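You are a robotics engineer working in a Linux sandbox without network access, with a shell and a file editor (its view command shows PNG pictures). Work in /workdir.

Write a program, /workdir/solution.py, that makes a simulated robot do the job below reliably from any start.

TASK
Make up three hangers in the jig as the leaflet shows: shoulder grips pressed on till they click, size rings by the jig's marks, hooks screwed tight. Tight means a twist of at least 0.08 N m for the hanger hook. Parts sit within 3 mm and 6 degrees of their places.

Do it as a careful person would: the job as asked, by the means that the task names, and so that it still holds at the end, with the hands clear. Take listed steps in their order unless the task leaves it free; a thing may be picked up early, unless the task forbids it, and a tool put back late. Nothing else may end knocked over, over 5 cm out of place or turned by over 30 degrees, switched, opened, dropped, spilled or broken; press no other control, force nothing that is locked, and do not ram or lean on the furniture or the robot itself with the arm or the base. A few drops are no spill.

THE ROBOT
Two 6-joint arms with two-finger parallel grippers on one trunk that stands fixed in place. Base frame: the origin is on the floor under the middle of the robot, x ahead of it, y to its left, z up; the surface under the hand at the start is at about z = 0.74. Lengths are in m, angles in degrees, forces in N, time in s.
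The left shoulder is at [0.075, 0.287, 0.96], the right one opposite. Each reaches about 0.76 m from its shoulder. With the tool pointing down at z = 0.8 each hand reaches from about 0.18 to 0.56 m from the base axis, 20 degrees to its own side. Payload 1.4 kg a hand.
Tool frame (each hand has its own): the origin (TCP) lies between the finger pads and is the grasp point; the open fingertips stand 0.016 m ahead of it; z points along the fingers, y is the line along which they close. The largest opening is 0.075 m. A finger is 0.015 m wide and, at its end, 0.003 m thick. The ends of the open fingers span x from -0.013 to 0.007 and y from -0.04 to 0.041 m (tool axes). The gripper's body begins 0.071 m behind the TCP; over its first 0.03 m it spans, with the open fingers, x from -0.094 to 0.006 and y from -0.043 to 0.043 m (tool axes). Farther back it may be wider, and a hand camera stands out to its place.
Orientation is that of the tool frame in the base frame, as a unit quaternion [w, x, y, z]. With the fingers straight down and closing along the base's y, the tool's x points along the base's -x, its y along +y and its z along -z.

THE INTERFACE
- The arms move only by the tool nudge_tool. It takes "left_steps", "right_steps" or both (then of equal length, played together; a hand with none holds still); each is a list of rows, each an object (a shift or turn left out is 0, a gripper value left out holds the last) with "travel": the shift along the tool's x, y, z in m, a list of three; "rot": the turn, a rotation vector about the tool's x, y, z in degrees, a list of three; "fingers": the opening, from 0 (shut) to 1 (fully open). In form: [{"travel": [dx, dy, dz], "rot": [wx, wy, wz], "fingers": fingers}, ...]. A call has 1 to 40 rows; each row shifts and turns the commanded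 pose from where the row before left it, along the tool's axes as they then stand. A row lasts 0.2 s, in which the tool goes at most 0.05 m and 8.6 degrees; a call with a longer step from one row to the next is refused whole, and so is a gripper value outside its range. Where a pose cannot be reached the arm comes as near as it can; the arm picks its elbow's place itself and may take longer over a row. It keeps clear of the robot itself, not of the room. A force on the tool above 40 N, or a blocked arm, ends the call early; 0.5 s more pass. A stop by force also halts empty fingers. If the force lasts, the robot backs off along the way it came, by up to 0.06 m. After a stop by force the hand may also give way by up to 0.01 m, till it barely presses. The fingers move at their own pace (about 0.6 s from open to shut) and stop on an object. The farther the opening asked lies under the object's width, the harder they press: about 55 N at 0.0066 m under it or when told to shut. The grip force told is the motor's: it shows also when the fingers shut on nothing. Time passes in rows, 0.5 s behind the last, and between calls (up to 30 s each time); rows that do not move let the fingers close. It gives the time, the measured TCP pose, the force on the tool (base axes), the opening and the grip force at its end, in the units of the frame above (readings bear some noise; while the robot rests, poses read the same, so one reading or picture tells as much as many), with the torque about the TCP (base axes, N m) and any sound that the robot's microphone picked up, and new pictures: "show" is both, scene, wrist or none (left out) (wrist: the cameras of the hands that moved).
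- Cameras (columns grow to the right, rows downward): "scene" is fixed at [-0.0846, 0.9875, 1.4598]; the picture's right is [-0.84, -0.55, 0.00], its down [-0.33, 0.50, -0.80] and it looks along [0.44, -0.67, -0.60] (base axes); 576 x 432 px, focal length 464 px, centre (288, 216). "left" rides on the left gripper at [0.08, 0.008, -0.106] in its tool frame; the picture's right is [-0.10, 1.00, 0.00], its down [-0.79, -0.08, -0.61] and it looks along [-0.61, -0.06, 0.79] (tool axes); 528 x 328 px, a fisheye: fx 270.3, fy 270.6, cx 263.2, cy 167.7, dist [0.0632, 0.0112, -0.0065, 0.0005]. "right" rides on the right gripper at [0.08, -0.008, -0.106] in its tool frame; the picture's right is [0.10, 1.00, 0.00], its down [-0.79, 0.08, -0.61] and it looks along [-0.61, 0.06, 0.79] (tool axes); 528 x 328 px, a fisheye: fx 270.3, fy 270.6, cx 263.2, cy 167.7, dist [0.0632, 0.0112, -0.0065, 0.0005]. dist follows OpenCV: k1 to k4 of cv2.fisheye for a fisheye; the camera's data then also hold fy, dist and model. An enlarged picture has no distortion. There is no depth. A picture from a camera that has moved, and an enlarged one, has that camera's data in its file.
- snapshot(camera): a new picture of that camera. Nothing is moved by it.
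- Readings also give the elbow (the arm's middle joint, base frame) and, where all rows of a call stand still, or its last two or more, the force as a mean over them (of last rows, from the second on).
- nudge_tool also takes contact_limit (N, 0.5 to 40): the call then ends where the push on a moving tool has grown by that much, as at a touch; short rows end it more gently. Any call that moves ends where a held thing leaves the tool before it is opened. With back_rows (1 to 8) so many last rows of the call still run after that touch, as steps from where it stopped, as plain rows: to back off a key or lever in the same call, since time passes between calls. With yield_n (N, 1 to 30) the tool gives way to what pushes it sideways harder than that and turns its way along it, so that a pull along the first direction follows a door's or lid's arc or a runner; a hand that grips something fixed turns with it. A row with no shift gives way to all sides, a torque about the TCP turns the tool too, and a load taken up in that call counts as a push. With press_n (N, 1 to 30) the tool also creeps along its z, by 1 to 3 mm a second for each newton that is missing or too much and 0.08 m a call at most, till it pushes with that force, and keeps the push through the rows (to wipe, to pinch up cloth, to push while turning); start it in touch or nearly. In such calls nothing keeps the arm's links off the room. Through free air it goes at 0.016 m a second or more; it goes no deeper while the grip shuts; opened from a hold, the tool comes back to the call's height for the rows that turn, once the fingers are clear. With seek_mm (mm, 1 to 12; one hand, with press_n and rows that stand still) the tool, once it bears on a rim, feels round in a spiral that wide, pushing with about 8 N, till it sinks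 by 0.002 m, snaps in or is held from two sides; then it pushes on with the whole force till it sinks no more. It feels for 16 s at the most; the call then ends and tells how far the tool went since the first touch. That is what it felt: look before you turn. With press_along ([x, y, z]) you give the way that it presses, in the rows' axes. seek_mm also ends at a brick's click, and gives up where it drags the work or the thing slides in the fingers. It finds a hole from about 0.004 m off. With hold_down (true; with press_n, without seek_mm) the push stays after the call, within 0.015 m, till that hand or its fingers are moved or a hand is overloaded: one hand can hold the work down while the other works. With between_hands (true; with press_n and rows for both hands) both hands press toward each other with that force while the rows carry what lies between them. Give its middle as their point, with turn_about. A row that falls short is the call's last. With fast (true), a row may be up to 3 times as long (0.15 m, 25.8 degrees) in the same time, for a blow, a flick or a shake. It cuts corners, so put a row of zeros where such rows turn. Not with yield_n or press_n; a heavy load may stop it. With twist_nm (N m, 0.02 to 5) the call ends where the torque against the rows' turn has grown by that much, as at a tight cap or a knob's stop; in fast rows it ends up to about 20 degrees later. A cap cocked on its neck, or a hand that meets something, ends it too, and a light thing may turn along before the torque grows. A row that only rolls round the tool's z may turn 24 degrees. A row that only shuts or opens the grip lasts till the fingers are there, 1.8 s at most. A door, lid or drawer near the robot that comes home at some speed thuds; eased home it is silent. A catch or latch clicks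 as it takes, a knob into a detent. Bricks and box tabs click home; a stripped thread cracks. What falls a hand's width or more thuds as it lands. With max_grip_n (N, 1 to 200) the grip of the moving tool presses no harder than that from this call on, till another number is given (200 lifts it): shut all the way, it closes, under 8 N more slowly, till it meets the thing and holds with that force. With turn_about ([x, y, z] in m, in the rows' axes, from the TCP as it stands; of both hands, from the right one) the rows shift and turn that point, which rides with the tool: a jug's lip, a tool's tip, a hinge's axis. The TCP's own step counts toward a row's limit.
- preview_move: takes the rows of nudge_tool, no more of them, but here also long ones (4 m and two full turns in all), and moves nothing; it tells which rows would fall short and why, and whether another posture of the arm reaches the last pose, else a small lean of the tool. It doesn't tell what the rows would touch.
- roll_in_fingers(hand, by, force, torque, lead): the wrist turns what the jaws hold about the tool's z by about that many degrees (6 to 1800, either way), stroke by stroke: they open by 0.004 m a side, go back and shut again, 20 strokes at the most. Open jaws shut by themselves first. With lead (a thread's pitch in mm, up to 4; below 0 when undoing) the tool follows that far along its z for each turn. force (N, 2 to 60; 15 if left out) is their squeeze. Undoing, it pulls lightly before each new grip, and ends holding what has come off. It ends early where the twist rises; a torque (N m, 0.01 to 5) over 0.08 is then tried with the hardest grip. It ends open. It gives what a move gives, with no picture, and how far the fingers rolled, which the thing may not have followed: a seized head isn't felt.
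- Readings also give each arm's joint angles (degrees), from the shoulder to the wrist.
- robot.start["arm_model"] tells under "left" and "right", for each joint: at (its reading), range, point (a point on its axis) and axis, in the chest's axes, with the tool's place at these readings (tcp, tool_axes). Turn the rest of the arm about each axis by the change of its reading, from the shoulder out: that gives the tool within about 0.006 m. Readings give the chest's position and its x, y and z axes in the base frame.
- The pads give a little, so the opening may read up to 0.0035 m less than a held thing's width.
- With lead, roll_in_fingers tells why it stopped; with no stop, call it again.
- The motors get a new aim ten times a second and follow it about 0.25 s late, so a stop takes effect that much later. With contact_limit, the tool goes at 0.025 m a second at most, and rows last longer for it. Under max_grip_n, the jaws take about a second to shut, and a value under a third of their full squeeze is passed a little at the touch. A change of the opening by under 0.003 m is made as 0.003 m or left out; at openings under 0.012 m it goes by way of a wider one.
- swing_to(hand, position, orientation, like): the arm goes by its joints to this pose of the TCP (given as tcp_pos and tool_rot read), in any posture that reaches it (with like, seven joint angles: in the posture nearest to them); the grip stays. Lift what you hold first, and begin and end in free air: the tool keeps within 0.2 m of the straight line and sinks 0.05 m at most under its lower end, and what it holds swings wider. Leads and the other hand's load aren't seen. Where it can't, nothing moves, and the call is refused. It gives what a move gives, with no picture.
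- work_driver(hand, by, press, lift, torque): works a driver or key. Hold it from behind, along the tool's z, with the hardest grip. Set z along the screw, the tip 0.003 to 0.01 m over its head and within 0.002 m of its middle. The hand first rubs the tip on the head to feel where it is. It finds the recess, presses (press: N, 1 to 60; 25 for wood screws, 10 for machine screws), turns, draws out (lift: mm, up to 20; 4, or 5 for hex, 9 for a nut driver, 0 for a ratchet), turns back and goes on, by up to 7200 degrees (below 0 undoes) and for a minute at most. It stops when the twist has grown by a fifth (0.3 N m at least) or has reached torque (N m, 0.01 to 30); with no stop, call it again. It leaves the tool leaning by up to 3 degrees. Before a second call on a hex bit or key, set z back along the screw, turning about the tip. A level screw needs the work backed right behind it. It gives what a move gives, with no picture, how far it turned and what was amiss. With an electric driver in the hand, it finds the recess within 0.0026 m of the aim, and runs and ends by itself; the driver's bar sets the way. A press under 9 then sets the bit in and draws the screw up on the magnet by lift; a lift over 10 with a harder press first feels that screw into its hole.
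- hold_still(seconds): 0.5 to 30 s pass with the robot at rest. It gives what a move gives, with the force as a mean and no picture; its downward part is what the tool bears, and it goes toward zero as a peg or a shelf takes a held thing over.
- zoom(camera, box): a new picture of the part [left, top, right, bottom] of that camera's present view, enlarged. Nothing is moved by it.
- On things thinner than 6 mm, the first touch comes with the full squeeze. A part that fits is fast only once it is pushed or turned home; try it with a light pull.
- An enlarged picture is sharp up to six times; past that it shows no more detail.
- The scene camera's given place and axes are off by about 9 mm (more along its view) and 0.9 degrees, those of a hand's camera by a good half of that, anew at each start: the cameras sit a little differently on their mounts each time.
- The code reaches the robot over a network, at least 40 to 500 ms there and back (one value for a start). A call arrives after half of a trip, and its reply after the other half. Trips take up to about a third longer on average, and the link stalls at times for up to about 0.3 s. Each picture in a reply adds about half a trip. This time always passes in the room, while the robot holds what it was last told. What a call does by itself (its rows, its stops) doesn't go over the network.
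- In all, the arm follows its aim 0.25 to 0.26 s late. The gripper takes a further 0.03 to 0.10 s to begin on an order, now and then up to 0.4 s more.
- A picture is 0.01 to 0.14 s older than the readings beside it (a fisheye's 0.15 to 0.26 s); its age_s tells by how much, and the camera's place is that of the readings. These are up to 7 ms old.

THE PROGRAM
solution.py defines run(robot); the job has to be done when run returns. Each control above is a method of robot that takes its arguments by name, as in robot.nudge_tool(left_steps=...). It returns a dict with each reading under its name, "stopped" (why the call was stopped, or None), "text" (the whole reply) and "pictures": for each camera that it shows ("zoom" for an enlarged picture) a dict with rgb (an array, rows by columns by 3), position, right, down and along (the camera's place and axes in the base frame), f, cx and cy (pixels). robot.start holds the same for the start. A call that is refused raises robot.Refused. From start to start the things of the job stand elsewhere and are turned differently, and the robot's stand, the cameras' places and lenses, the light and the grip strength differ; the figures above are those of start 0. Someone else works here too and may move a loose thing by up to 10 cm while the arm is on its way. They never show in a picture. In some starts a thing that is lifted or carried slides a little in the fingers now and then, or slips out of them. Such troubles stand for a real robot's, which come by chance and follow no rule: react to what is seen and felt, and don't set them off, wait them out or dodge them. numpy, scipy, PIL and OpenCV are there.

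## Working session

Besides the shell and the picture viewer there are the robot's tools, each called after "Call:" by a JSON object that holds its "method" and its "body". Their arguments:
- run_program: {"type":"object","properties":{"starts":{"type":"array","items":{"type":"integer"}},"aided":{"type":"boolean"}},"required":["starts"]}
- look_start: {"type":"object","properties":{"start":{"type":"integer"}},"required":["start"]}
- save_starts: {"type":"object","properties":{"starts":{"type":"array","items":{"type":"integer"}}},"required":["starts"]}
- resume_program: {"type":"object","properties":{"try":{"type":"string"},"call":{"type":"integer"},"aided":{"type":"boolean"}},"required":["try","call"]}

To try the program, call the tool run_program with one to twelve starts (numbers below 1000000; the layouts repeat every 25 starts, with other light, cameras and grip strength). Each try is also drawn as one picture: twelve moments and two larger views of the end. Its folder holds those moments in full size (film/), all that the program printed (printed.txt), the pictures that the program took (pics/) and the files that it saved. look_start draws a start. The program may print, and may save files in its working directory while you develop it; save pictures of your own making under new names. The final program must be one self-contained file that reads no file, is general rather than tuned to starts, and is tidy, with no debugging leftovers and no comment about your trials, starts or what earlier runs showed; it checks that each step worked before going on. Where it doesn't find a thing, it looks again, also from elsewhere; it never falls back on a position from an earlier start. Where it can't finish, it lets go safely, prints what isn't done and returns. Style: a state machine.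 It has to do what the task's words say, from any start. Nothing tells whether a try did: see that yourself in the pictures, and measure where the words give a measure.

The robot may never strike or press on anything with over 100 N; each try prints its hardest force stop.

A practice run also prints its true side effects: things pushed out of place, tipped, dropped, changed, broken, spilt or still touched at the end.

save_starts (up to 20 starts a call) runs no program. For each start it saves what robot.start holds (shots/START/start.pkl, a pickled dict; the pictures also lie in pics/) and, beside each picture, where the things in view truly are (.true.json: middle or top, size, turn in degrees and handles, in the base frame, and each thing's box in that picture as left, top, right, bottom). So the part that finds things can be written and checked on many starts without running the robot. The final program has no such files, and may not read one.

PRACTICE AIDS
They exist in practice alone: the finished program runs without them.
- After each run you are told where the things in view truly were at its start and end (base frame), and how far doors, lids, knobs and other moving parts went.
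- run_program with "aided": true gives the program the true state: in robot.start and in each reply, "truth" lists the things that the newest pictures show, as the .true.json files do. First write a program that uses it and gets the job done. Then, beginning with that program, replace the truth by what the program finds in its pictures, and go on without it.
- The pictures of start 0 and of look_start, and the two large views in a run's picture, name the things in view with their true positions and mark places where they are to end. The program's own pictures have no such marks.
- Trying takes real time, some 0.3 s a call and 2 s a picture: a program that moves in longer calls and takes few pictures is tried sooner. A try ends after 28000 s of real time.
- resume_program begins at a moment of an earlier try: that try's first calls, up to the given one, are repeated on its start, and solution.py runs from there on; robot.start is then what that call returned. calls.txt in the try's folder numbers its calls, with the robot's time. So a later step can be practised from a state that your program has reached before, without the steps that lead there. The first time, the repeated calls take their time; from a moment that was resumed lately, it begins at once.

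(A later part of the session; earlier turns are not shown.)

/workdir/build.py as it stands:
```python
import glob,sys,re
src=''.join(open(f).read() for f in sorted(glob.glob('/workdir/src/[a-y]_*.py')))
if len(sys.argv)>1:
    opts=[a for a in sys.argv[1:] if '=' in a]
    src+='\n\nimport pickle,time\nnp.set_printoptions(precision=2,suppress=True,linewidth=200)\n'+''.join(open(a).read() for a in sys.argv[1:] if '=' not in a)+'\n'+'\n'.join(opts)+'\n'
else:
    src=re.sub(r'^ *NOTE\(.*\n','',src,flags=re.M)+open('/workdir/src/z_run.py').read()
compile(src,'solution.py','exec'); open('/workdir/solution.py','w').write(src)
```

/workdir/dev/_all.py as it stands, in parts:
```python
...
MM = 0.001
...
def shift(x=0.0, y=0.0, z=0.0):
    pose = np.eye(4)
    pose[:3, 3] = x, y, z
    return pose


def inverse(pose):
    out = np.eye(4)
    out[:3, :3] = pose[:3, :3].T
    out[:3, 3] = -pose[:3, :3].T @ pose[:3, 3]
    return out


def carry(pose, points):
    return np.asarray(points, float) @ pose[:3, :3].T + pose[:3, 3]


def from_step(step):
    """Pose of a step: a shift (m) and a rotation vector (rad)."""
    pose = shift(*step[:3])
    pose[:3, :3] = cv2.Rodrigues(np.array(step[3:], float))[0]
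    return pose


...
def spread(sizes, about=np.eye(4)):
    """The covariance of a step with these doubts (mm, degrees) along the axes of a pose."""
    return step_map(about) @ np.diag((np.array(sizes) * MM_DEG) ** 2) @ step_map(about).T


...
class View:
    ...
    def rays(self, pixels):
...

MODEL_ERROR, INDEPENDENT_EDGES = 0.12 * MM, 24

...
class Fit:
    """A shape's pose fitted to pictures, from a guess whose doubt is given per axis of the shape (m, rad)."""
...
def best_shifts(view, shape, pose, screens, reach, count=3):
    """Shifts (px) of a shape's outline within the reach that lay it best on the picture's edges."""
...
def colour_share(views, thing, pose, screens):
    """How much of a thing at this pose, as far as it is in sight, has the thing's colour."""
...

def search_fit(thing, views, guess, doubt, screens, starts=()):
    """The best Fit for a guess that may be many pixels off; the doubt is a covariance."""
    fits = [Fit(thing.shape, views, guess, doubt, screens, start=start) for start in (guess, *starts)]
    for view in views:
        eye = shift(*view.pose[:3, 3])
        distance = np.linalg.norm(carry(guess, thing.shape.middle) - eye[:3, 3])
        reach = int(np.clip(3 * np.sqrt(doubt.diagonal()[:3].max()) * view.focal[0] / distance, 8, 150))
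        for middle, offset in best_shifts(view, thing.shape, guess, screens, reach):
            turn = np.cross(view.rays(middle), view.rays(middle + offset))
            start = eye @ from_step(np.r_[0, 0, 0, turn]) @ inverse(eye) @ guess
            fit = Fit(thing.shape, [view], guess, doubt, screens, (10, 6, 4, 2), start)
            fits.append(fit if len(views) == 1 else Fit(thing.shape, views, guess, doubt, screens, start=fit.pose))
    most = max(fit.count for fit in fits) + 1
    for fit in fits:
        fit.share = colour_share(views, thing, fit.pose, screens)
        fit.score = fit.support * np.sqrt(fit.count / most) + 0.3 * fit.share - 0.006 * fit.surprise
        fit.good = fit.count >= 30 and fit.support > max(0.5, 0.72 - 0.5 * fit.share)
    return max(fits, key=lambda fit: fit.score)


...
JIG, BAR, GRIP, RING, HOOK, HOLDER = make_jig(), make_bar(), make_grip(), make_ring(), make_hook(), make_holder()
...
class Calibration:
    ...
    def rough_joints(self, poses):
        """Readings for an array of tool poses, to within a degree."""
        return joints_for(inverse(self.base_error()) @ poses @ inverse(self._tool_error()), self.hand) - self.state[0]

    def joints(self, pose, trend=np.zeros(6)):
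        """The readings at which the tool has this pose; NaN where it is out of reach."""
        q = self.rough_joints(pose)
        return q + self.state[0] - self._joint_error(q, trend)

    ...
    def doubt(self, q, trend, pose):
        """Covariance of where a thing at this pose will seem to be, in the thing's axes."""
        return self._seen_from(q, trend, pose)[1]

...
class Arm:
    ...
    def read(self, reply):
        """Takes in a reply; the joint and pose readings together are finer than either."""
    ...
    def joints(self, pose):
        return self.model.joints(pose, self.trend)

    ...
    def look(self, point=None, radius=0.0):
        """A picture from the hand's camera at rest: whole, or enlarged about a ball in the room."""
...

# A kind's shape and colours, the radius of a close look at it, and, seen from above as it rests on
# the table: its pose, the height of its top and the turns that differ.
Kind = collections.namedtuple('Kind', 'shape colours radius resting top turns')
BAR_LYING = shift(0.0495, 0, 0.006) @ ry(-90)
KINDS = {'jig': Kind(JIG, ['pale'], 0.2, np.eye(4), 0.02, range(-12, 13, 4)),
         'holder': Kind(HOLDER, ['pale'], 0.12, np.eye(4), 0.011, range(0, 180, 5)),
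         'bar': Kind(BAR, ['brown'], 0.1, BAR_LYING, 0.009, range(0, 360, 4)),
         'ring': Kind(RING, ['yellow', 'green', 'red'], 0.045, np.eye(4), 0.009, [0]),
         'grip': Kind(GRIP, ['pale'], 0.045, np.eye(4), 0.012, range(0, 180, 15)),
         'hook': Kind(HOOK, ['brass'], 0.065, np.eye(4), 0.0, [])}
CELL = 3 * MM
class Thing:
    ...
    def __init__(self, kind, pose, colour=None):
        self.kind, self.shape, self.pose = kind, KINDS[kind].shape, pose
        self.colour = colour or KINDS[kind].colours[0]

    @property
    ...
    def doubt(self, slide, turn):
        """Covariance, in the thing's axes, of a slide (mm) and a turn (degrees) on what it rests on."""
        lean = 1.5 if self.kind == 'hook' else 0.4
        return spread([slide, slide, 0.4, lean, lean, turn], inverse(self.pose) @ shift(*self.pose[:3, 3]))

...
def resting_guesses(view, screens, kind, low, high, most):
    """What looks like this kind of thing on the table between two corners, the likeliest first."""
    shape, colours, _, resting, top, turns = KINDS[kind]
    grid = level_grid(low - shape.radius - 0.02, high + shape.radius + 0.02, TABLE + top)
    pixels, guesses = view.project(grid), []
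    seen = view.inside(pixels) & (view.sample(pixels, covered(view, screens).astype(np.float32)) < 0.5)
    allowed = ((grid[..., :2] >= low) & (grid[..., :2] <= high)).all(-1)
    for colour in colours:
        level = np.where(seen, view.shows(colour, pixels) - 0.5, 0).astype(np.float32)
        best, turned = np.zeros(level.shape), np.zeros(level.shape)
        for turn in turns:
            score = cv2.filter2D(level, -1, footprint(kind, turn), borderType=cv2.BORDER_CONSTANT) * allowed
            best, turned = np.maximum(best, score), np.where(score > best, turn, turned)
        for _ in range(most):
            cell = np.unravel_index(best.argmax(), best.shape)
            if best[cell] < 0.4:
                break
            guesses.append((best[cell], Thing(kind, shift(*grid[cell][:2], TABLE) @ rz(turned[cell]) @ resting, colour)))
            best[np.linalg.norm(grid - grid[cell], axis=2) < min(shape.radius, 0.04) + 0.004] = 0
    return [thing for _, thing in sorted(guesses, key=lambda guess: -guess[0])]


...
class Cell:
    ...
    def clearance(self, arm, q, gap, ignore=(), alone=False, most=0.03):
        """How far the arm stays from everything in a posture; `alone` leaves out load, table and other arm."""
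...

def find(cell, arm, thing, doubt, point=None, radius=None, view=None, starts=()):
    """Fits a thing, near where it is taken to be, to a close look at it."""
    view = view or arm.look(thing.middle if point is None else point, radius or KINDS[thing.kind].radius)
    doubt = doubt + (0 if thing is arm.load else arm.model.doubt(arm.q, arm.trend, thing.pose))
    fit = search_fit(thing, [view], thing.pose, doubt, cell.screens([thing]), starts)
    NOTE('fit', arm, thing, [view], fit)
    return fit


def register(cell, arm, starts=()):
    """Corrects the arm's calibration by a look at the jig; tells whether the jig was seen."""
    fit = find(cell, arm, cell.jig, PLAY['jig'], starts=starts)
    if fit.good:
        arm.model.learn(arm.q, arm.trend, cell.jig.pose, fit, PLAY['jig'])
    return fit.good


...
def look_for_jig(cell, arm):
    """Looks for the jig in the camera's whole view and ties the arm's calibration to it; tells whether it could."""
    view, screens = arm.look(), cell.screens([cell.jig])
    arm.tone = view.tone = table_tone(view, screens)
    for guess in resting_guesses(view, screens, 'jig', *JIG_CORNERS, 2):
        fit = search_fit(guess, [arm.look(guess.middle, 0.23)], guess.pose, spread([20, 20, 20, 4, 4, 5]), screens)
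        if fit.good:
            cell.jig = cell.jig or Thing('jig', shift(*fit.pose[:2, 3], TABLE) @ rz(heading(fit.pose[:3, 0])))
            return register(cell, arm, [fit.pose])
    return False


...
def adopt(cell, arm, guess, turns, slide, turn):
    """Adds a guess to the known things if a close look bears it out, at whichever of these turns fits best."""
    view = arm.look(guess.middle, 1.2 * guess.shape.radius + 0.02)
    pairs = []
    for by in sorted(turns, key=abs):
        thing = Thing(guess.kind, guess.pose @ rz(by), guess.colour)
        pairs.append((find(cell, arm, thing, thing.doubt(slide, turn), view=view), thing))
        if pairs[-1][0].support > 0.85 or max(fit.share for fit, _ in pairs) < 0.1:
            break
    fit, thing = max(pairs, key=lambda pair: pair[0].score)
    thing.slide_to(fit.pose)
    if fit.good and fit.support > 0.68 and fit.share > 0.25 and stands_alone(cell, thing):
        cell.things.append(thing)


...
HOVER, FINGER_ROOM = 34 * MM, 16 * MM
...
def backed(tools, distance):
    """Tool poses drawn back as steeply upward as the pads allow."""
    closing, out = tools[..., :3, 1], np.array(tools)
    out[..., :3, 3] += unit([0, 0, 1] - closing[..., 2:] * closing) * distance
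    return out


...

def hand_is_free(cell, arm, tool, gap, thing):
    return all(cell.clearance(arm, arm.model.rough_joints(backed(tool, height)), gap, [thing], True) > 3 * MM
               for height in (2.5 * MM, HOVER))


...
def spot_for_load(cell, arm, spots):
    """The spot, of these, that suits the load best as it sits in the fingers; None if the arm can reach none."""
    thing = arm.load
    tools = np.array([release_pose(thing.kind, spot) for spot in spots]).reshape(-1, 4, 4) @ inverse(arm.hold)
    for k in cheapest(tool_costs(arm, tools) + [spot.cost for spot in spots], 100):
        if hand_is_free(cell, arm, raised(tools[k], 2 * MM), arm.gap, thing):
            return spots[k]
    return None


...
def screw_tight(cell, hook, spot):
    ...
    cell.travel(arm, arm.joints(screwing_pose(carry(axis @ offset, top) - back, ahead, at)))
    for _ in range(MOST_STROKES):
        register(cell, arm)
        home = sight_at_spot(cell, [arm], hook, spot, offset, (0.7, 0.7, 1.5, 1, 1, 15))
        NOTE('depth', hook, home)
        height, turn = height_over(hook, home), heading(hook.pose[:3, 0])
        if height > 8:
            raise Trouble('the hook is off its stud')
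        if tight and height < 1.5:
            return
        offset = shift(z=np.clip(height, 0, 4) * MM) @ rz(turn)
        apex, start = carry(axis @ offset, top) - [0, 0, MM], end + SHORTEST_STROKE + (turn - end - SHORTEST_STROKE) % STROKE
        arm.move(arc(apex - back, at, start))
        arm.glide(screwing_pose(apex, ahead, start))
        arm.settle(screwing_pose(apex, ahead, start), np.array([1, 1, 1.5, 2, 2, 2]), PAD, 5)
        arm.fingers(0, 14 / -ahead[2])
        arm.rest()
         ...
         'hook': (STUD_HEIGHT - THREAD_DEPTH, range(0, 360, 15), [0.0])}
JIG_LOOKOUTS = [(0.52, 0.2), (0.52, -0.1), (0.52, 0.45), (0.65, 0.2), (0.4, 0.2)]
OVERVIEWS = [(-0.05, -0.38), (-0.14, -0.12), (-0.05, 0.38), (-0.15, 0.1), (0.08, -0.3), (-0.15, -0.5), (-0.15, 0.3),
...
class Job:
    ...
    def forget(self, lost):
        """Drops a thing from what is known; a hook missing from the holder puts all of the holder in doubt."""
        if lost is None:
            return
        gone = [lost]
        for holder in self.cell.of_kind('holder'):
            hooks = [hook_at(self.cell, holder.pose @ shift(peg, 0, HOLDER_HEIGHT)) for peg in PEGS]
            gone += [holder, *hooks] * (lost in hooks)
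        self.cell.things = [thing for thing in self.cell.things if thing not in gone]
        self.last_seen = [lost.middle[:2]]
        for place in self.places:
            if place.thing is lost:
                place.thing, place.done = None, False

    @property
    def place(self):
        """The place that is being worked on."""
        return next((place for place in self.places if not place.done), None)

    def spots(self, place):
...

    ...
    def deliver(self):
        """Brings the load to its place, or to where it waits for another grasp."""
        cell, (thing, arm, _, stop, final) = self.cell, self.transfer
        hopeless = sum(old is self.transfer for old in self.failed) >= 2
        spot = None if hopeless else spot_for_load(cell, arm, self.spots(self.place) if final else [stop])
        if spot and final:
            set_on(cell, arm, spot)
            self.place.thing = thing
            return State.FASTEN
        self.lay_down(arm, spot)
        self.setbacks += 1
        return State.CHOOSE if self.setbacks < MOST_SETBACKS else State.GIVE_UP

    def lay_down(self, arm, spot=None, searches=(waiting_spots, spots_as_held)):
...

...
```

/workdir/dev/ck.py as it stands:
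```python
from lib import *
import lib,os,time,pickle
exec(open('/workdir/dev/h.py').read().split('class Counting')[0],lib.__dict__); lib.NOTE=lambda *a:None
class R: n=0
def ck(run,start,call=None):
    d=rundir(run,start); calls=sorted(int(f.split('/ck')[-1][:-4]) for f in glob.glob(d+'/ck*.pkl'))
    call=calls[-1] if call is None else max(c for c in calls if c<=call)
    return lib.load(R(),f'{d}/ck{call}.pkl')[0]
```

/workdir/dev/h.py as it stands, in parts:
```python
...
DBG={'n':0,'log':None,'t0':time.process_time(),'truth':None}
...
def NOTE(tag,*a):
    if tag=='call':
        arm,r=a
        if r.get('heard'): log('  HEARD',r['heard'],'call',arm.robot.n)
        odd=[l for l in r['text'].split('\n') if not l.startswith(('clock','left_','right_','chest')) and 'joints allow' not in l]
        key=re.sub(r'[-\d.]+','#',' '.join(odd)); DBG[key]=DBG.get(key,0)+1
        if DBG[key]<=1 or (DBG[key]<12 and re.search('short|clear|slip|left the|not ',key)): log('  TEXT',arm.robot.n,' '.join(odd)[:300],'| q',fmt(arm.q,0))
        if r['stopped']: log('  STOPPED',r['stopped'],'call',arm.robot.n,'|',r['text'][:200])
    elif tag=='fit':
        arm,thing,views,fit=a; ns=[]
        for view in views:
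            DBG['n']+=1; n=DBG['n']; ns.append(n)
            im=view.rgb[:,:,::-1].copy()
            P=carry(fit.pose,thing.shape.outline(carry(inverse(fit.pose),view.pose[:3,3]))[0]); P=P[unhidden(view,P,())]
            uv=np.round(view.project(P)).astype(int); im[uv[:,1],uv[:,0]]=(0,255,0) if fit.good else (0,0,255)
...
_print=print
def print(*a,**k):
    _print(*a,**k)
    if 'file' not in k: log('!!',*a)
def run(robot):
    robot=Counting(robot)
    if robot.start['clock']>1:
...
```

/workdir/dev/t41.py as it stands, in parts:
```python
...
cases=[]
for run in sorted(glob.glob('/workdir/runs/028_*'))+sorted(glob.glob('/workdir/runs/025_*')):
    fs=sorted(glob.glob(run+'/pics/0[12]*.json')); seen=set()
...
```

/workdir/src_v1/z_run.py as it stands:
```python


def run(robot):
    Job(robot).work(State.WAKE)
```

```bash
cd /workdir && cat > dev/ed.py <<'E'
def sub(p,a,b,n=1):
    p='/workdir/'+(p if '/' in p else __import__('glob').glob(f'/workdir/src/{p}_*.py')[0][9:])
    s=open(p).read(); assert s.count(a)>=1,(p,a); open(p,'w').write(s.replace(a,b) if n==0 else s.replace(a,b,n))
def cut(p,a,b,new):
    p='/workdir/'+(p if '/' in p else __import__('glob').glob(f'/workdir/src/{p}_*.py')[0][9:])
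    s=open(p).read(); i=s.index(a); j=s.index(b,i+1) if b else len(s); open(p,'w').write(s[:i]+new+s[j:])
E
cd dev && python3 - <<'E'
from ed import *
cut('b','def search_fit(',None,'''def shifted_starts(view, shape, pose, doubt, screens):
    """Poses, swung about the eye from this one, whose outlines lie best on the picture's edges."""
    eye = shift(*view.pose[:3, 3])
    distance = np.linalg.norm(carry(pose, shape.middle) - eye[:3, 3])
    reach = int(np.clip(3 * np.sqrt(doubt.diagonal()[:3].max()) * view.focal[0] / distance, 8, 150))
    turns = [np.cross(view.rays(middle), view.rays(middle + offset))
             for middle, offset in best_shifts(view, shape, pose, screens, reach)]
    return [eye @ from_step(np.r_[0, 0, 0, turn]) @ inverse(eye) @ pose for turn in turns]


def search_fit(thing, views, guess, doubt, screens, starts=(), rounds=5):
    """The best Fit for a guess that may be many pixels off; the doubt is a covariance.

    Till a fit is beyond doubt, the search begins anew, in turn near the guess and near the best fit so far.
    """
    fits = [Fit(thing.shape, views, guess, doubt, screens, start=start) for start in (guess, *starts)]
    trial, random = guess, np.random.default_rng(0)
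    for attempt in range(rounds):
        for view in views:
            for start in shifted_starts(view, thing.shape, trial, doubt, screens):
                fit = Fit(thing.shape, [view], guess, doubt, screens, (10, 6, 4, 2), start)
                fits.append(Fit(thing.shape, views, guess, doubt, screens, start=fit.pose) if views[1:] else fit)
        most = max(fit.count for fit in fits) + 1
        for fit in fits:
            fit.share = colour_share(views, thing, fit.pose, screens)
            fit.score = fit.support * np.sqrt(fit.count / most) + 0.3 * fit.share - 0.006 * fit.surprise
        fits = [max(fits, key=lambda fit: fit.score)]
        if fits[0].support > FULL_SUPPORT or most <= FEWEST_EDGES:
            break
        trial = (guess, fits[0].pose)[attempt % 2] @ from_step(random.multivariate_normal(np.zeros(6), doubt / 2))
    best = fits[0]
    best.good = best.count >= FEWEST_EDGES and best.support > max(thing.least_support, 0.72 - 0.5 * best.share)
    return best
''')
sub('b',"MODEL_ERROR, INDEPENDENT_EDGES = 0.12 * MM, 24","MODEL_ERROR, INDEPENDENT_EDGES, FEWEST_EDGES, FULL_SUPPORT = 0.12 * MM, 24, 30, 0.79")
sub('f',"""# A kind's shape and colours, the radius of a close look at it, and, seen from above as it rests on
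# the table: its pose, the height of its top and the turns that differ.
Kind = collections.namedtuple('Kind', 'shape colours radius resting top turns')""","""# A kind's shape and colours, the radius of a close look at it, the support that a fit needs, and, seen
# from above as it rests on the table: its pose, the height of its top and the turns that differ.
Kind = collections.namedtuple('Kind', 'shape colours radius support resting top turns')""")
sub('f',"['pale'], 0.2, np","['pale'], 0.2, 0.76, np")
sub('f',"['pale'], 0.12, np","['pale'], 0.12, 0.62, np")
sub('f',"['brown'], 0.1, BAR","['brown'], 0.1, 0.65, BAR")
sub('f',"'red'], 0.045, np","'red'], 0.045, 0.58, np")
sub('f',"['pale'], 0.045, np","['pale'], 0.045, 0.62, np")
sub('f',"['brass'], 0.065, np","['brass'], 0.065, 0.55, np")
sub('f',"        self.colour = colour or KINDS[kind].colours[0]\n","        self.colour, self.least_support = colour or KINDS[kind].colours[0], KINDS[kind].support\n")
sub('f',"shape, colours, _, resting, top, turns = KINDS[kind]","shape, colours, _, _, resting, top, turns = KINDS[kind]")
sub('g',"view=None, starts=()):","view=None, starts=(), rounds=5):")
sub('g',"cell.screens([thing]), starts)","cell.screens([thing]), starts, rounds)")
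sub('g',"PLAY['jig'], starts=starts)","PLAY['jig'], starts=starts, rounds=12)")
sub('g',"""        fit = search_fit(guess, [arm.look(guess.middle, 0.23)], guess.pose, spread([20, 20, 20, 4, 4, 5]), screens)
""","""        close = arm.look(guess.middle, 0.23)
        fit = search_fit(guess, [close], guess.pose, spread([25, 20, 20, 4, 4, 5]), screens, rounds=30)
        NOTE('fit', arm, guess, [close], fit)
""")
sub('g',"thing.doubt(slide, turn), view=view), thing))","thing.doubt(slide, turn), view=view, rounds=1 if turns[1:] else 4), thing))")
sub('j',"JIG_LOOKOUTS = [(0.52, 0.2),","JIG_LOOKOUTS = [(0.49, 0.2), (0.42, 0.25), (0.6, 0.15),")
sub('j',", (0.65, 0.2), (0.4, 0.2)]","]")
# planning
sub('h','''def hand_is_free(cell, arm, tool, gap, thing):
    return all(cell.clearance(arm, arm.model.rough_joints(backed(tool, height)), gap, [thing], True) > 3 * MM
               for height in (2.5 * MM, HOVER))''','''def hand_is_free(cell, arm, tool, gap, thing, margin=2.5 * MM):
    postures = [arm.model.joints(backed(tool, height)) for height in (2.5 * MM, HOVER)]
    return np.isfinite(postures).all() and all(cell.clearance(arm, q, gap, [thing], True) > margin for q in postures)''')
sub('h',"arm.gap, thing):\n            return spots[k]","arm.gap, thing, 0.0):\n            return spots[k]")
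sub('j',"""        self.lay_down(arm, spot)
        self.setbacks += 1
""","""        self.lay_down(arm, spot)
        self.failed, self.setbacks = [old for old in self.failed if old.thing is not thing], self.setbacks + 1
""")
sub('i',"if tight and height < 1.5:","if tight and height < 2.2:")
sub('j',"""        for place in self.places:
            if not place.done:
                print(f'not done: {place}')
""","""        undone = [str(place) for place in self.places if not place.done]
        print('Not done: ' + ', '.join(undone) if undone else 'All three hangers are made up.')
""")
sub('dev/h.py',"""def print(*a,**k):
    _print(*a,**k)
""","""def print(*a,**k):
    key='P'+str(a[0]); DBG[key]=DBG.get(key,0)+1
    if 'file' in k: _print(*a,**k)
    elif DBG[key]==1: _print(' '.join(map(str,a))[:900 if 'Traceback' in key else 70])
""")
sub('dev/h.py',"if DBG[key]<=1 or","if (DBG[key]<=1 and odd and odd!=['']) or")
E
cat > t44.py <<'E'
from t41 import *
for c,g,z,screens in cases[int(sys.argv[1])::2]:
    t=time.time(); fit=search_fit(g,[z],g.pose,spread([25,20,20,4,4,5]),screens,rounds=30); print(f'{c}:{fit.support:.2f}/{time.time()-t:.0f}s',end=' ')
E
python3 t44.py 0 > /tmp/g.txt & python3 t44.py 1; wait; cat /tmp/g.txt
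```

```text
26r:0.85/1s 27r:0.85/3s 28r:0.82/3s 29r:0.90/1s 30r:0.84/1s 31r:0.84/1s 33r:0.88/1s 34r:0.86/1s 35r:0.84/4s 36r:0.87/2s t0r:0.84/1s t1r:0.85/1s t7r:0.86/3s 26l:0.88/1s 27l:0.82/3s 28l:0.83/3s 29l:0.82/2s 30l:0.87/3s 31l:0.88/0s 33l:0.91/1s 34l:0.85/0s 35l:0.90/4s 36l:0.81/1s t0l:0.87/0s t1l:0.88/1s t7l:0.89/1s 
```

```bash
cd /workdir && python3 build.py dev/h.py
```

```text
(no output)
```

Call:
{"method": "run_program", "body": {"starts": [26,27,28,29,30,31,34,35,36]}}

```text
start 26: the program ran to its end; ended at 7017 s after 4239 calls; force stops 0; side effects: none; picture: runs/029_start26/film.png
truly, at the start (base frame, m): hanger bar middle [0.6, 0.349, 0.746], turned -178.0 degrees; red size ring middle [0.446, -0.389, 0.747], turned 17.0 degrees; hanger bar middle [0.578, 0.48, 0.746], turned 179.0 degrees; green size ring middle [0.392, -0.306, 0.747], turned 146.0 degrees; hanger bar middle [0.573, -0.203, 0.746], turned -1.0 degrees; yellow size ring middle [0.512, -0.426, 0.747], turned -67.0 degrees; hanger hook middle [0.648, -0.313, 0.794], turned -91.0 degrees; shoulder grip middle [0.385, 0.252, 0.748], turned -84.0 degrees; shoulder grip middle [0.436, 0.238, 0.748], turned 166.0 degrees; hanger hook middle [0.578, -0.312, 0.794], turned -91.0 degrees; shoulder grip middle [0.443, 0.091, 0.748], turned -126.0 degrees; shoulder grip middle [0.376, 0.093, 0.748], turned -49.0 degrees; hanger hook middle [0.508, -0.312, 0.794], turned -91.0 degrees; shoulder grip middle [0.406, 0.028, 0.748], turned 171.0 degrees; shoulder grip middle [0.397, -0.022, 0.748], turned 70.0 degrees; hook holder middle [0.578, -0.312, 0.751], turned -91.0 degrees
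truly, at the end (base frame, m): hanger bar middle [0.595, 0.07, 0.819], turned 90.0 degrees; red size ring middle [0.662, 0.069, 0.851], turned 82.0 degrees; hanger bar middle [0.664, 0.069, 0.82], turned 90.0 degrees; green size ring middle [0.595, 0.071, 0.851], turned 148.0 degrees; hanger bar middle [0.525, 0.069, 0.819], turned 90.0 degrees; yellow size ring middle [0.526, 0.069, 0.851], turned -22.0 degrees; hanger hook middle [0.647, -0.313, 0.794], turned -91.0 degrees; shoulder grip middle [0.526, 0.225, 0.789], turned -91.0 degrees; shoulder grip middle [0.525, -0.087, 0.789], turned 90.0 degrees; hanger hook middle [0.66, 0.069, 0.9], turned -105.0 degrees; shoulder grip middle [0.666, 0.225, 0.789], turned -90.0 degrees; shoulder grip middle [0.665, -0.087, 0.789], turned -90.0 degrees; hanger hook middle [0.507, -0.312, 0.794], turned -91.0 degrees; shoulder grip middle [0.595, 0.226, 0.789], turned -91.0 degrees; shoulder grip middle [0.595, -0.086, 0.789], turned 90.0 degrees
PICK: the grip is not where it was
FASTEN: the hook does not get tight
Not done: the hook of the far hanger, the hook of the middle hanger, t
calls 4239 cpu 556 done 12 MB 148

start 27: the program ran to its end; ended at 3152 s after 1967 calls; force stops 0; side effects: none; picture: runs/029_start27/film.png
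truly, at the start (base frame, m): hanger bar middle [0.463, 0.593, 0.746], turned -178.0 degrees; red size ring middle [0.456, -0.207, 0.747], turned 18.0 degrees; hanger bar middle [0.483, 0.743, 0.746], turned 178.0 degrees; green size ring middle [0.31, -0.137, 0.747], turned 3.0 degrees; hanger bar middle [0.473, 0.044, 0.746], turned -11.0 degrees; yellow size ring middle [0.331, -0.063, 0.747], turned 1.0 degrees; hanger hook middle [0.696, -0.079, 0.794], turned -86.0 degrees; shoulder grip middle [0.35, 0.441, 0.748], turned 58.0 degrees; shoulder grip middle [0.328, 0.377, 0.748], turned 156.0 degrees; hanger hook middle [0.627, -0.083, 0.794], turned -86.0 degrees; shoulder grip middle [0.287, 0.262, 0.748], turned -64.0 degrees; shoulder grip middle [0.299, 0.325, 0.748], turned 1.0 degrees; hanger hook middle [0.557, -0.088, 0.794], turned -86.0 degrees; shoulder grip middle [0.364, 0.311, 0.748], turned 178.0 degrees; shoulder grip middle [0.325, 0.176, 0.748], turned -104.0 degrees; hook holder middle [0.627, -0.083, 0.751], turned -86.0 degrees
truly, at the end (base frame, m): hanger bar middle [0.495, 0.32, 0.819], turned 90.0 degrees; red size ring middle [0.566, 0.32, 0.851], turned 41.0 degrees; hanger bar middle [0.425, 0.321, 0.819], turned 90.0 degrees; green size ring middle [0.495, 0.32, 0.851], turned 45.0 degrees; hanger bar middle [0.565, 0.32, 0.819], turned 90.0 degrees; yellow size ring middle [0.425, 0.32, 0.851], turned 65.0 degrees; hanger hook middle [0.425, 0.32, 0.9], turned -61.0 degrees; shoulder grip middle [0.566, 0.476, 0.789], turned 90.0 degrees; shoulder grip middle [0.565, 0.164, 0.789], turned 90.0 degrees; hanger hook middle [0.495, 0.32, 0.9], turned -135.0 degrees; shoulder grip middle [0.426, 0.477, 0.789], turned -90.0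 degrees; shoulder grip middle [0.494, 0.164, 0.789], turned -90.0 degrees; hanger hook middle [0.565, 0.32, 0.9], turned -92.0 degrees; shoulder grip middle [0.424, 0.165, 0.789], turned -90.0 degrees; shoulder grip middle [0.496, 0.476, 0.789], turned -90.0 degrees
PICK: the bar slipped out of the fingers
All three hangers are made up.
calls 1967 cpu 434 done 15 MB 149

start 28: the program ran to its end; ended at 2947 s after 1740 calls; force stops 0; side effects: none; picture: runs/029_start28/film.png
truly, at the start (base frame, m): hanger bar middle [0.418, 0.49, 0.746], turned 180.0 degrees; red size ring middle [0.32, -0.209, 0.747], turned -144.0 degrees; hanger bar middle [0.436, 0.64, 0.746], turned -175.0 degrees; green size ring middle [0.258, -0.267, 0.747], turned -145.0 degrees; hanger bar middle [0.42, -0.065, 0.746], turned -2.0 degrees; yellow size ring middle [0.323, -0.285, 0.747], turned 48.0 degrees; hanger hook middle [0.551, -0.2, 0.794], turned -59.0 degrees; shoulder grip middle [0.291, 0.334, 0.748], turned -32.0 degrees; shoulder grip middle [0.232, 0.361, 0.748], turned 133.0 degrees; hanger hook middle [0.491, -0.236, 0.794], turned -59.0 degrees; shoulder grip middle [0.268, 0.27, 0.748], turned -132.0 degrees; shoulder grip middle [0.219, 0.219, 0.748], turned -158.0 degrees; hanger hook middle [0.431, -0.272, 0.794], turned -59.0 degrees; shoulder grip middle [0.262, 0.116, 0.748], turned -118.0 degrees; shoulder grip middle [0.275, 0.022, 0.748], turned 176.0 degrees; hook holder middle [0.491, -0.236, 0.751], turned -59.0 degrees
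truly, at the end (base frame, m): hanger bar middle [0.515, 0.22, 0.819], turned 90.0 degrees; red size ring middle [0.515, 0.22, 0.851], turned -127.0 degrees; hanger bar middle [0.445, 0.22, 0.819], turned 90.0 degrees; green size ring middle [0.445, 0.221, 0.851], turned -122.0 degrees; hanger bar middle [0.376, 0.22, 0.82], turned 90.0 degrees; yellow size ring middle [0.377, 0.22, 0.851], turned 136.0 degrees; hanger hook middle [0.379, 0.22, 0.9], turned -74.0 degrees; shoulder grip middle [0.446, 0.376, 0.789], turned 91.0 degrees; shoulder grip middle [0.375, 0.376, 0.789], turned 90.0 degrees; hanger hook middle [0.515, 0.22, 0.9], turned -86.0 degrees; shoulder grip middle [0.444, 0.065, 0.789], turned -90.0 degrees; shoulder grip middle [0.374, 0.063, 0.791], turned 91.0 degrees; hanger hook middle [0.445, 0.22, 0.9], turned -106.0 degrees; shoulder grip middle [0.515, 0.376, 0.789], turned -91.0 degrees; shoulder grip middle [0.514, 0.064, 0.789], turned -90.0 degrees
FASTEN: the grip did not click home
PICK: it found no way there; nothing moved
All three hangers are made up.
calls 1739 cpu 471 done 15 MB 147

start 29: the program ran to its end; ended at 3325 s after 2022 calls; force stops 0; side effects: none; picture: runs/029_start29/film.png
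truly, at the start (base frame, m): hanger bar middle [0.425, 0.504, 0.746], turned 180.0 degrees; red size ring middle [0.27, -0.212, 0.747], turned -135.0 degrees; hanger bar middle [0.428, 0.632, 0.746], turned 174.0 degrees; green size ring middle [0.298, -0.275, 0.747], turned -67.0 degrees; hanger bar middle [0.434, -0.102, 0.746], turned 4.0 degrees; yellow size ring middle [0.338, -0.213, 0.747], turned 93.0 degrees; hanger hook middle [0.57, -0.212, 0.794], turned -88.0 degrees; shoulder grip middle [0.262, 0.408, 0.748], turned -65.0 degrees; shoulder grip middle [0.256, 0.353, 0.748], turned 132.0 degrees; hanger hook middle [0.5, -0.215, 0.794], turned -88.0 degrees; shoulder grip middle [0.267, 0.255, 0.748], turned -61.0 degrees; shoulder grip middle [0.245, 0.188, 0.748], turned -110.0 degrees; hanger hook middle [0.43, -0.218, 0.794], turned -88.0 degrees; shoulder grip middle [0.294, 0.166, 0.748], turned 108.0 degrees; shoulder grip middle [0.295, -0.003, 0.748], turned 132.0 degrees; hook holder middle [0.5, -0.215, 0.751], turned -88.0 degrees
truly, at the end (base frame, m): hanger bar middle [0.445, 0.22, 0.819], turned 90.0 degrees; red size ring middle [0.516, 0.221, 0.851], turned -72.0 degrees; hanger bar middle [0.515, 0.22, 0.819], turned 90.0 degrees; green size ring middle [0.445, 0.221, 0.851], turned -3.0 degrees; hanger bar middle [0.375, 0.219, 0.819], turned 90.0 degrees; yellow size ring middle [0.375, 0.22, 0.851], turned 111.0 degrees; hanger hook middle [0.445, 0.22, 0.9], turned -104.0 degrees; shoulder grip middle [0.376, 0.375, 0.789], turned -90.0 degrees; shoulder grip middle [0.445, 0.064, 0.789], turned 89.0 degrees; hanger hook middle [0.515, 0.22, 0.9], turned -87.0 degrees; shoulder grip middle [0.514, 0.064, 0.789], turned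 90.0 degrees; shoulder grip middle [0.374, 0.063, 0.789], turned -90.0 degrees; hanger hook middle [0.375, 0.219, 0.9], turned -90.0 degrees; shoulder grip middle [0.446, 0.376, 0.789], turned -90.0 degrees; shoulder grip middle [0.516, 0.376, 0.789], turned -90.0 degrees
PICK: the left arm did not arrive
DELIVER: the grip is not to be seen at its spot
PICK: the ring is not where it was
All three hangers are made up.
calls 2022 cpu 546 done 15 MB 148

start 30: the program ran to its end; ended at 2799 s after 1945 calls; force stops 0; side effects: none; picture: runs/029_start30/film.png
truly, at the start (base frame, m): hanger bar middle [0.525, 0.504, 0.746], turned 180.0 degrees; red size ring middle [0.476, -0.183, 0.747], turned -20.0 degrees; hanger bar middle [0.555, 0.649, 0.746], turned -168.0 degrees; green size ring middle [0.415, -0.252, 0.747], turned -163.0 degrees; hanger bar middle [0.516, -0.088, 0.746], turned 2.0 degrees; yellow size ring middle [0.371, -0.173, 0.747], turned -92.0 degrees; hanger hook middle [0.689, -0.187, 0.794], turned -87.0 degrees; shoulder grip middle [0.389, 0.298, 0.748], turned 141.0 degrees; shoulder grip middle [0.406, 0.396, 0.748], turned 169.0 degrees; hanger hook middle [0.62, -0.19, 0.794], turned -87.0 degrees; shoulder grip middle [0.34, 0.367, 0.748], turned -114.0 degrees; shoulder grip middle [0.362, 0.196, 0.748], turned 20.0 degrees; hanger hook middle [0.55, -0.193, 0.794], turned -87.0 degrees; shoulder grip middle [0.397, 0.141, 0.748], turned 129.0 degrees; shoulder grip middle [0.33, 0.088, 0.748], turned 88.0 degrees; scrap tray middle [0.52, -0.62, 0.755], turned -90.0 degrees
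truly, at the end (base frame, m): hanger bar middle [0.496, 0.285, 0.822], turned 38.0 degrees; red size ring middle [0.615, 0.22, 0.851], turned 7.0 degrees; hanger bar middle [0.546, 0.22, 0.82], turned 90.0 degrees; green size ring middle [0.547, 0.22, 0.851], turned -113.0 degrees; hanger bar middle [0.615, 0.22, 0.819], turned 90.0 degrees; yellow size ring middle [0.493, 0.279, 0.853], turned -149.0 degrees; hanger hook middle [0.63, -0.078, 0.782], turned -128.0 degrees; shoulder grip middle [0.545, 0.064, 0.789], turned 90.0 degrees; shoulder grip middle [0.621, 0.383, 0.821], turned -142.0 degrees; hanger hook middle [0.615, 0.22, 0.9], turned -128.0 degrees; shoulder grip middle [0.379, 0.195, 0.763], turned -142.0 degrees; shoulder grip middle [0.545, 0.376, 0.789], turned 90.0 degrees; hanger hook middle [0.549, 0.22, 0.9], turned -74.0 degrees; shoulder grip middle [0.614, 0.064, 0.789], turned 90.0 degrees; shoulder grip middle [0.616, 0.376, 0.789], turned 90.0 degrees
DELIVER: the left arm did not arrive
DELIVER: the bar is not to be seen
Not done: the hook of the near hanger
calls 1945 cpu 445 done 14 MB 149

start 31: the program ran to its end; ended at 2949 s after 1879 calls; force stops 0; side effects: none; picture: runs/029_start31/film.png
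truly, at the start (base frame, m): hanger bar middle [0.475, 0.504, 0.746], turned 180.0 degrees; red size ring middle [0.424, -0.312, 0.747], turned -2.0 degrees; hanger bar middle [0.496, 0.642, 0.746], turned -175.0 degrees; green size ring middle [0.349, -0.099, 0.747], turned -63.0 degrees; hanger bar middle [0.568, -0.094, 0.746], turned 4.0 degrees; yellow size ring middle [0.349, -0.186, 0.747], turned -24.0 degrees; hanger hook middle [0.625, -0.216, 0.794], turned -95.0 degrees; shoulder grip middle [0.352, 0.363, 0.748], turned 21.0 degrees; shoulder grip middle [0.353, 0.246, 0.748], turned -110.0 degrees; hanger hook middle [0.555, -0.21, 0.794], turned -95.0 degrees; shoulder grip middle [0.303, 0.245, 0.748], turned -119.0 degrees; shoulder grip middle [0.303, 0.169, 0.748], turned -8.0 degrees; hanger hook middle [0.486, -0.203, 0.794], turned -95.0 degrees; shoulder grip middle [0.356, 0.123, 0.748], turned 176.0 degrees; shoulder grip middle [0.34, -0.008, 0.748], turned 138.0 degrees; hook holder middle [0.555, -0.21, 0.751], turned -95.0 degrees
truly, at the end (base frame, m): hanger bar middle [0.565, 0.22, 0.819], turned 90.0 degrees; red size ring middle [0.566, 0.22, 0.851], turned 19.0 degrees; hanger bar middle [0.495, 0.22, 0.82], turned 90.0 degrees; green size ring middle [0.496, 0.22, 0.851], turned -62.0 degrees; hanger bar middle [0.469, 0.289, 0.823], turned 30.0 degrees; yellow size ring middle [0.465, 0.285, 0.854], turned -87.0 degrees; hanger hook middle [0.552, -0.081, 0.782], turned -1.0 degrees; shoulder grip middle [0.564, 0.064, 0.789], turned 90.0 degrees; shoulder grip middle [0.339, 0.215, 0.77], turned 30.0 degrees; hanger hook middle [0.497, 0.22, 0.9], turned -89.0 degrees; shoulder grip middle [0.494, 0.064, 0.789], turned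 -90.0 degrees; shoulder grip middle [0.566, 0.376, 0.789], turned 89.0 degrees; hanger hook middle [0.565, 0.22, 0.9], turned -154.0 degrees; shoulder grip middle [0.605, 0.37, 0.816], turned -150.0 degrees; shoulder grip middle [0.496, 0.376, 0.789], turned -90.0 degrees
DELIVER: the left arm did not arrive
DELIVER: the bar is not to be seen
Not done: the hook of the near hanger
calls 1879 cpu 564 done 14 MB 150

start 34: the program ran to its end; ended at 920 s after 654 calls; force stops 0; side effects: none; picture: runs/029_start34/film.png
truly, at the start (base frame, m): hanger bar middle [0.557, 0.44, 0.746], turned 178.0 degrees; red size ring middle [0.392, -0.223, 0.747], turned -18.0 degrees; hanger bar middle [0.595, 0.58, 0.746], turned 178.0 degrees; green size ring middle [0.459, -0.339, 0.747], turned -161.0 degrees; hanger bar middle [0.573, -0.11, 0.746], turned 0.0 degrees; yellow size ring middle [0.559, -0.188, 0.747], turned -166.0 degrees; hanger hook middle [0.636, -0.241, 0.794], turned -88.0 degrees; shoulder grip middle [0.442, 0.282, 0.748], turned 28.0 degrees; shoulder grip middle [0.395, 0.197, 0.748], turned -147.0 degrees; hanger hook middle [0.566, -0.244, 0.794], turned -88.0 degrees; shoulder grip middle [0.469, 0.204, 0.748], turned 70.0 degrees; shoulder grip middle [0.442, 0.114, 0.748], turned 35.0 degrees; hanger hook middle [0.496, -0.246, 0.794], turned -88.0 degrees; shoulder grip middle [0.397, 0.062, 0.748], turned 11.0 degrees; shoulder grip middle [0.432, 0.0, 0.748], turned 172.0 degrees; hook holder middle [0.566, -0.244, 0.751], turned -88.0 degrees
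truly, at the end (base frame, m): hanger bar middle [0.665, 0.169, 0.819], turned 90.0 degrees; red size ring middle [0.392, -0.223, 0.747], turned -18.0 degrees; hanger bar middle [0.595, 0.17, 0.819], turned 90.0 degrees; green size ring middle [0.459, -0.339, 0.747], turned -161.0 degrees; hanger bar middle [0.525, 0.17, 0.819], turned 90.0 degrees; yellow size ring middle [0.559, -0.188, 0.747], turned -166.0 degrees; hanger hook middle [0.636, -0.241, 0.794], turned -88.0 degrees; shoulder grip middle [0.442, 0.282, 0.748], turned 28.0 degrees; shoulder grip middle [0.395, 0.197, 0.748], turned -147.0 degrees; hanger hook middle [0.566, -0.244, 0.794], turned -88.0 degrees; shoulder grip middle [0.626, 0.589, 0.748], turned 90.0 degrees; shoulder grip middle [0.665, 0.325, 0.789], turned 90.0 degrees; hanger hook middle [0.496, -0.246, 0.794], turned -88.0 degrees; shoulder grip middle [0.397, 0.062, 0.748], turned 11.0 degrees; shoulder grip middle [0.432, 0.0, 0.748], turned 172.0 degrees
CHOOSE: no arm can bring a grip to its place
Not done: the right grip of the far hanger, the left grip of the middl
calls 654 cpu 198 done 4 MB 145

start 35: the program ran to its end; ended at 1971 s after 1347 calls; force stops 0; side effects: none; picture: runs/029_start35/film.png
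truly, at the start (base frame, m): hanger bar middle [0.51, 0.496, 0.746], turned -179.0 degrees; red size ring middle [0.352, -0.194, 0.747], turned 49.0 degrees; hanger bar middle [0.488, 0.65, 0.746], turned -179.0 degrees; green size ring middle [0.312, -0.338, 0.747], turned 101.0 degrees; hanger bar middle [0.47, -0.068, 0.746], turned -1.0 degrees; yellow size ring middle [0.423, -0.221, 0.747], turned -4.0 degrees; hanger hook middle [0.655, -0.169, 0.794], turned -61.0 degrees; shoulder grip middle [0.337, 0.379, 0.748], turned -36.0 degrees; shoulder grip middle [0.34, 0.328, 0.748], turned -84.0 degrees; hanger hook middle [0.594, -0.203, 0.794], turned -61.0 degrees; shoulder grip middle [0.293, 0.224, 0.748], turned 87.0 degrees; shoulder grip middle [0.351, 0.271, 0.748], turned 113.0 degrees; hanger hook middle [0.533, -0.236, 0.794], turned -61.0 degrees; shoulder grip middle [0.35, 0.133, 0.748], turned -117.0 degrees; shoulder grip middle [0.305, 0.047, 0.748], turned -111.0 degrees; hook holder middle [0.594, -0.202, 0.751], turned -61.0 degrees
truly, at the end (base frame, m): hanger bar middle [0.496, 0.22, 0.82], turned 90.0 degrees; red size ring middle [0.563, 0.219, 0.851], turned 113.0 degrees; hanger bar middle [0.564, 0.219, 0.82], turned 90.0 degrees; green size ring middle [0.498, 0.221, 0.851], turned 126.0 degrees; hanger bar middle [0.425, 0.205, 0.824], turned 90.0 degrees; yellow size ring middle [0.425, 0.206, 0.856], turned 41.0 degrees; hanger hook middle [0.655, -0.169, 0.794], turned -61.0 degrees; shoulder grip middle [0.495, 0.376, 0.789], turned -90.0 degrees; shoulder grip middle [0.495, 0.064, 0.789], turned -90.0 degrees; hanger hook middle [0.594, -0.202, 0.794], turned -61.0 degrees; shoulder grip middle [0.425, 0.36, 0.79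], turned 90.0 degrees; shoulder grip middle [0.425, 0.048, 0.798], turned 90.0 degrees; hanger hook middle [0.425, 0.207, 0.908], turned -70.0 degrees; shoulder grip middle [0.565, 0.063, 0.789], turned -90.0 degrees; shoulder grip middle [0.566, 0.375, 0.789], turned -90.0 degrees
DELIVER: the left arm did not arrive
DELIVER: the bar is not to be seen
DELIVER: the hook slipped out of the fingers
SURVEY: not all are found: hook
Not done: the hook of the far hanger, the hook of the middle hanger, t
calls 1347 cpu 365 done 12 MB 148

start 36: the program ran to its end; ended at 7916 s after 4221 calls; force stops 0; side effects: none; picture: runs/029_start36/film.png
truly, at the start (base frame, m): hanger bar middle [0.52, 0.502, 0.746], turned -180.0 degrees; red size ring middle [0.376, -0.139, 0.747], turned 168.0 degrees; hanger bar middle [0.512, 0.651, 0.746], turned 174.0 degrees; green size ring middle [0.371, -0.188, 0.747], turned 152.0 degrees; hanger bar middle [0.462, -0.048, 0.746], turned 1.0 degrees; yellow size ring middle [0.456, -0.196, 0.747], turned 89.0 degrees; hanger hook middle [0.715, -0.17, 0.794], turned -70.0 degrees; shoulder grip middle [0.309, 0.349, 0.748], turned -80.0 degrees; shoulder grip middle [0.357, 0.293, 0.748], turned 19.0 degrees; hanger hook middle [0.65, -0.195, 0.794], turned -70.0 degrees; shoulder grip middle [0.313, 0.209, 0.748], turned -12.0 degrees; shoulder grip middle [0.368, 0.191, 0.748], turned -135.0 degrees; hanger hook middle [0.584, -0.219, 0.794], turned -70.0 degrees; shoulder grip middle [0.366, 0.106, 0.748], turned 0.0 degrees; shoulder grip middle [0.3, 0.055, 0.748], turned -164.0 degrees; hook holder middle [0.65, -0.195, 0.751], turned -70.0 degrees
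truly, at the end (base frame, m): hanger bar middle [0.495, 0.22, 0.819], turned 90.0 degrees; red size ring middle [0.565, 0.221, 0.851], turned 162.0 degrees; hanger bar middle [0.565, 0.22, 0.819], turned 90.0 degrees; green size ring middle [0.494, 0.221, 0.851], turned 152.0 degrees; hanger bar middle [0.425, 0.219, 0.82], turned 90.0 degrees; yellow size ring middle [0.425, 0.219, 0.851], turned 81.0 degrees; hanger hook middle [0.715, -0.171, 0.794], turned -70.0 degrees; shoulder grip middle [0.496, 0.376, 0.789], turned -90.0 degrees; shoulder grip middle [0.426, 0.375, 0.789], turned -90.0 degrees; hanger hook middle [0.565, 0.22, 0.9], turned -79.0 degrees; shoulder grip middle [0.564, 0.064, 0.789], turned 90.0 degrees; shoulder grip middle [0.494, 0.064, 0.789], turned -90.0 degrees; hanger hook middle [0.495, 0.22, 0.9], turned -88.0 degrees; shoulder grip middle [0.425, 0.063, 0.789], turned 90.0 degrees; shoulder grip middle [0.565, 0.376, 0.789], turned -90.0 degrees
DELIVER: the grip is not to be seen at its spot
FASTEN: the hook does not get tight
Not done: the hook of the middle hanger, the hook of the near hanger
calls 4221 cpu 601 done 13 MB 148
```

```bash
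cd /workdir; for s in 30 31 35; do echo == $s; grep -B9 -A1 -m1 '!! DELIVER: the left arm did not' runs/029_start$s/log.txt | cut -c1-230; done
```

```text
== 30
  depth -0.2 0.0 3.8 0.0 0.0 -1.9
CHOOSE call 1101 cpu 259 [the hook of the far hanger] 
PICK call 1101 cpu 259 [the hook of the far hanger] hook at 0.464 0.210 left w48 final tilt 28>28
  o508 c1107 l hook 0.89/274/0.97/0 | -1.5 0.2 0.5 -0.0 -0.0 -0.2
  o509 c1110 l hook 0.90/272/0.96/1 | 0.6 0.4 0.3 -0.1 0.4 -1.6
  o510 c1113 l hook 0.91/272/0.97/0 | -0.2 -0.2 0.3 0.1 0.3 -0.1
  gap 44.8 off -0.0 0.0 -1.0 0.0 0.4 0.1 q 18 20 95 40 106 -3
  o511 c1122 l hook* 0.86/248/0.95/0 | -0.7 0.0 0.4 0.1 0.1 -0.2
DELIVER call 1122 cpu 261 [the hook of the far hanger] 
!! DELIVER: the left arm did not arrive
RECOVER call 1123 cpu 261 [the hook of the far hanger] 
== 31
  depth 0.2 0.2 4.1 0.8 0.4 2.5
CHOOSE call 1106 cpu 276 [the hook of the far hanger] 
PICK call 1106 cpu 276 [the hook of the far hanger] hook at 0.400 0.225 left w48 final tilt 28>28
  o528 c1112 l hook 0.85/274/0.96/1 | -0.3 -1.0 0.6 -0.0 -0.5 -0.0
  o529 c1115 l hook 0.86/273/0.97/1 | 0.2 0.2 0.5 -0.2 -0.3 -0.2
  o530 c1118 l hook 0.88/273/0.96/1 | -0.0 -0.6 0.2 -0.2 -0.3 0.3
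  gap 44.5 off -0.7 -0.0 0.7 0.1 0.0 0.2 q 21 11 108 38 106 -13
  o531 c1125 l hook* 0.86/245/0.93/1 | 0.2 -0.2 0.4 -0.4 -0.9 -0.8
DELIVER call 1125 cpu 278 [the hook of the far hanger] 
!! DELIVER: the left arm did not arrive
RECOVER call 1126 cpu 279 [the hook of the far hanger] 
== 35
  depth 0.3 0.1 4.1 0.4 -0.0 3.0
CHOOSE call 1086 cpu 266 [the hook of the far hanger] 
PICK call 1086 cpu 266 [the hook of the far hanger] hook at 0.394 0.224 left w48 final tilt 28>28
  o502 c1092 l hook 0.84/273/0.89/0 | 0.2 -0.1 -0.2 -0.2 0.2 0.0
  o503 c1095 l hook 0.87/272/0.93/1 | -0.9 -1.2 0.2 -0.2 0.3 -0.5
  o504 c1098 l hook 0.87/272/0.95/0 | -0.1 0.5 0.2 -0.2 0.1 -0.1
  gap 44.8 off 0.5 -0.3 -0.2 -0.1 0.2 0.2 q 21 16 102 45 111 1
  o505 c1105 l hook* 0.85/247/0.95/0 | -0.3 -0.7 0.6 -0.3 -0.1 -0.5
DELIVER call 1105 cpu 269 [the hook of the far hanger] 
!! DELIVER: the left arm did not arrive
RECOVER call 1106 cpu 269 [the hook of the far hanger] 
```

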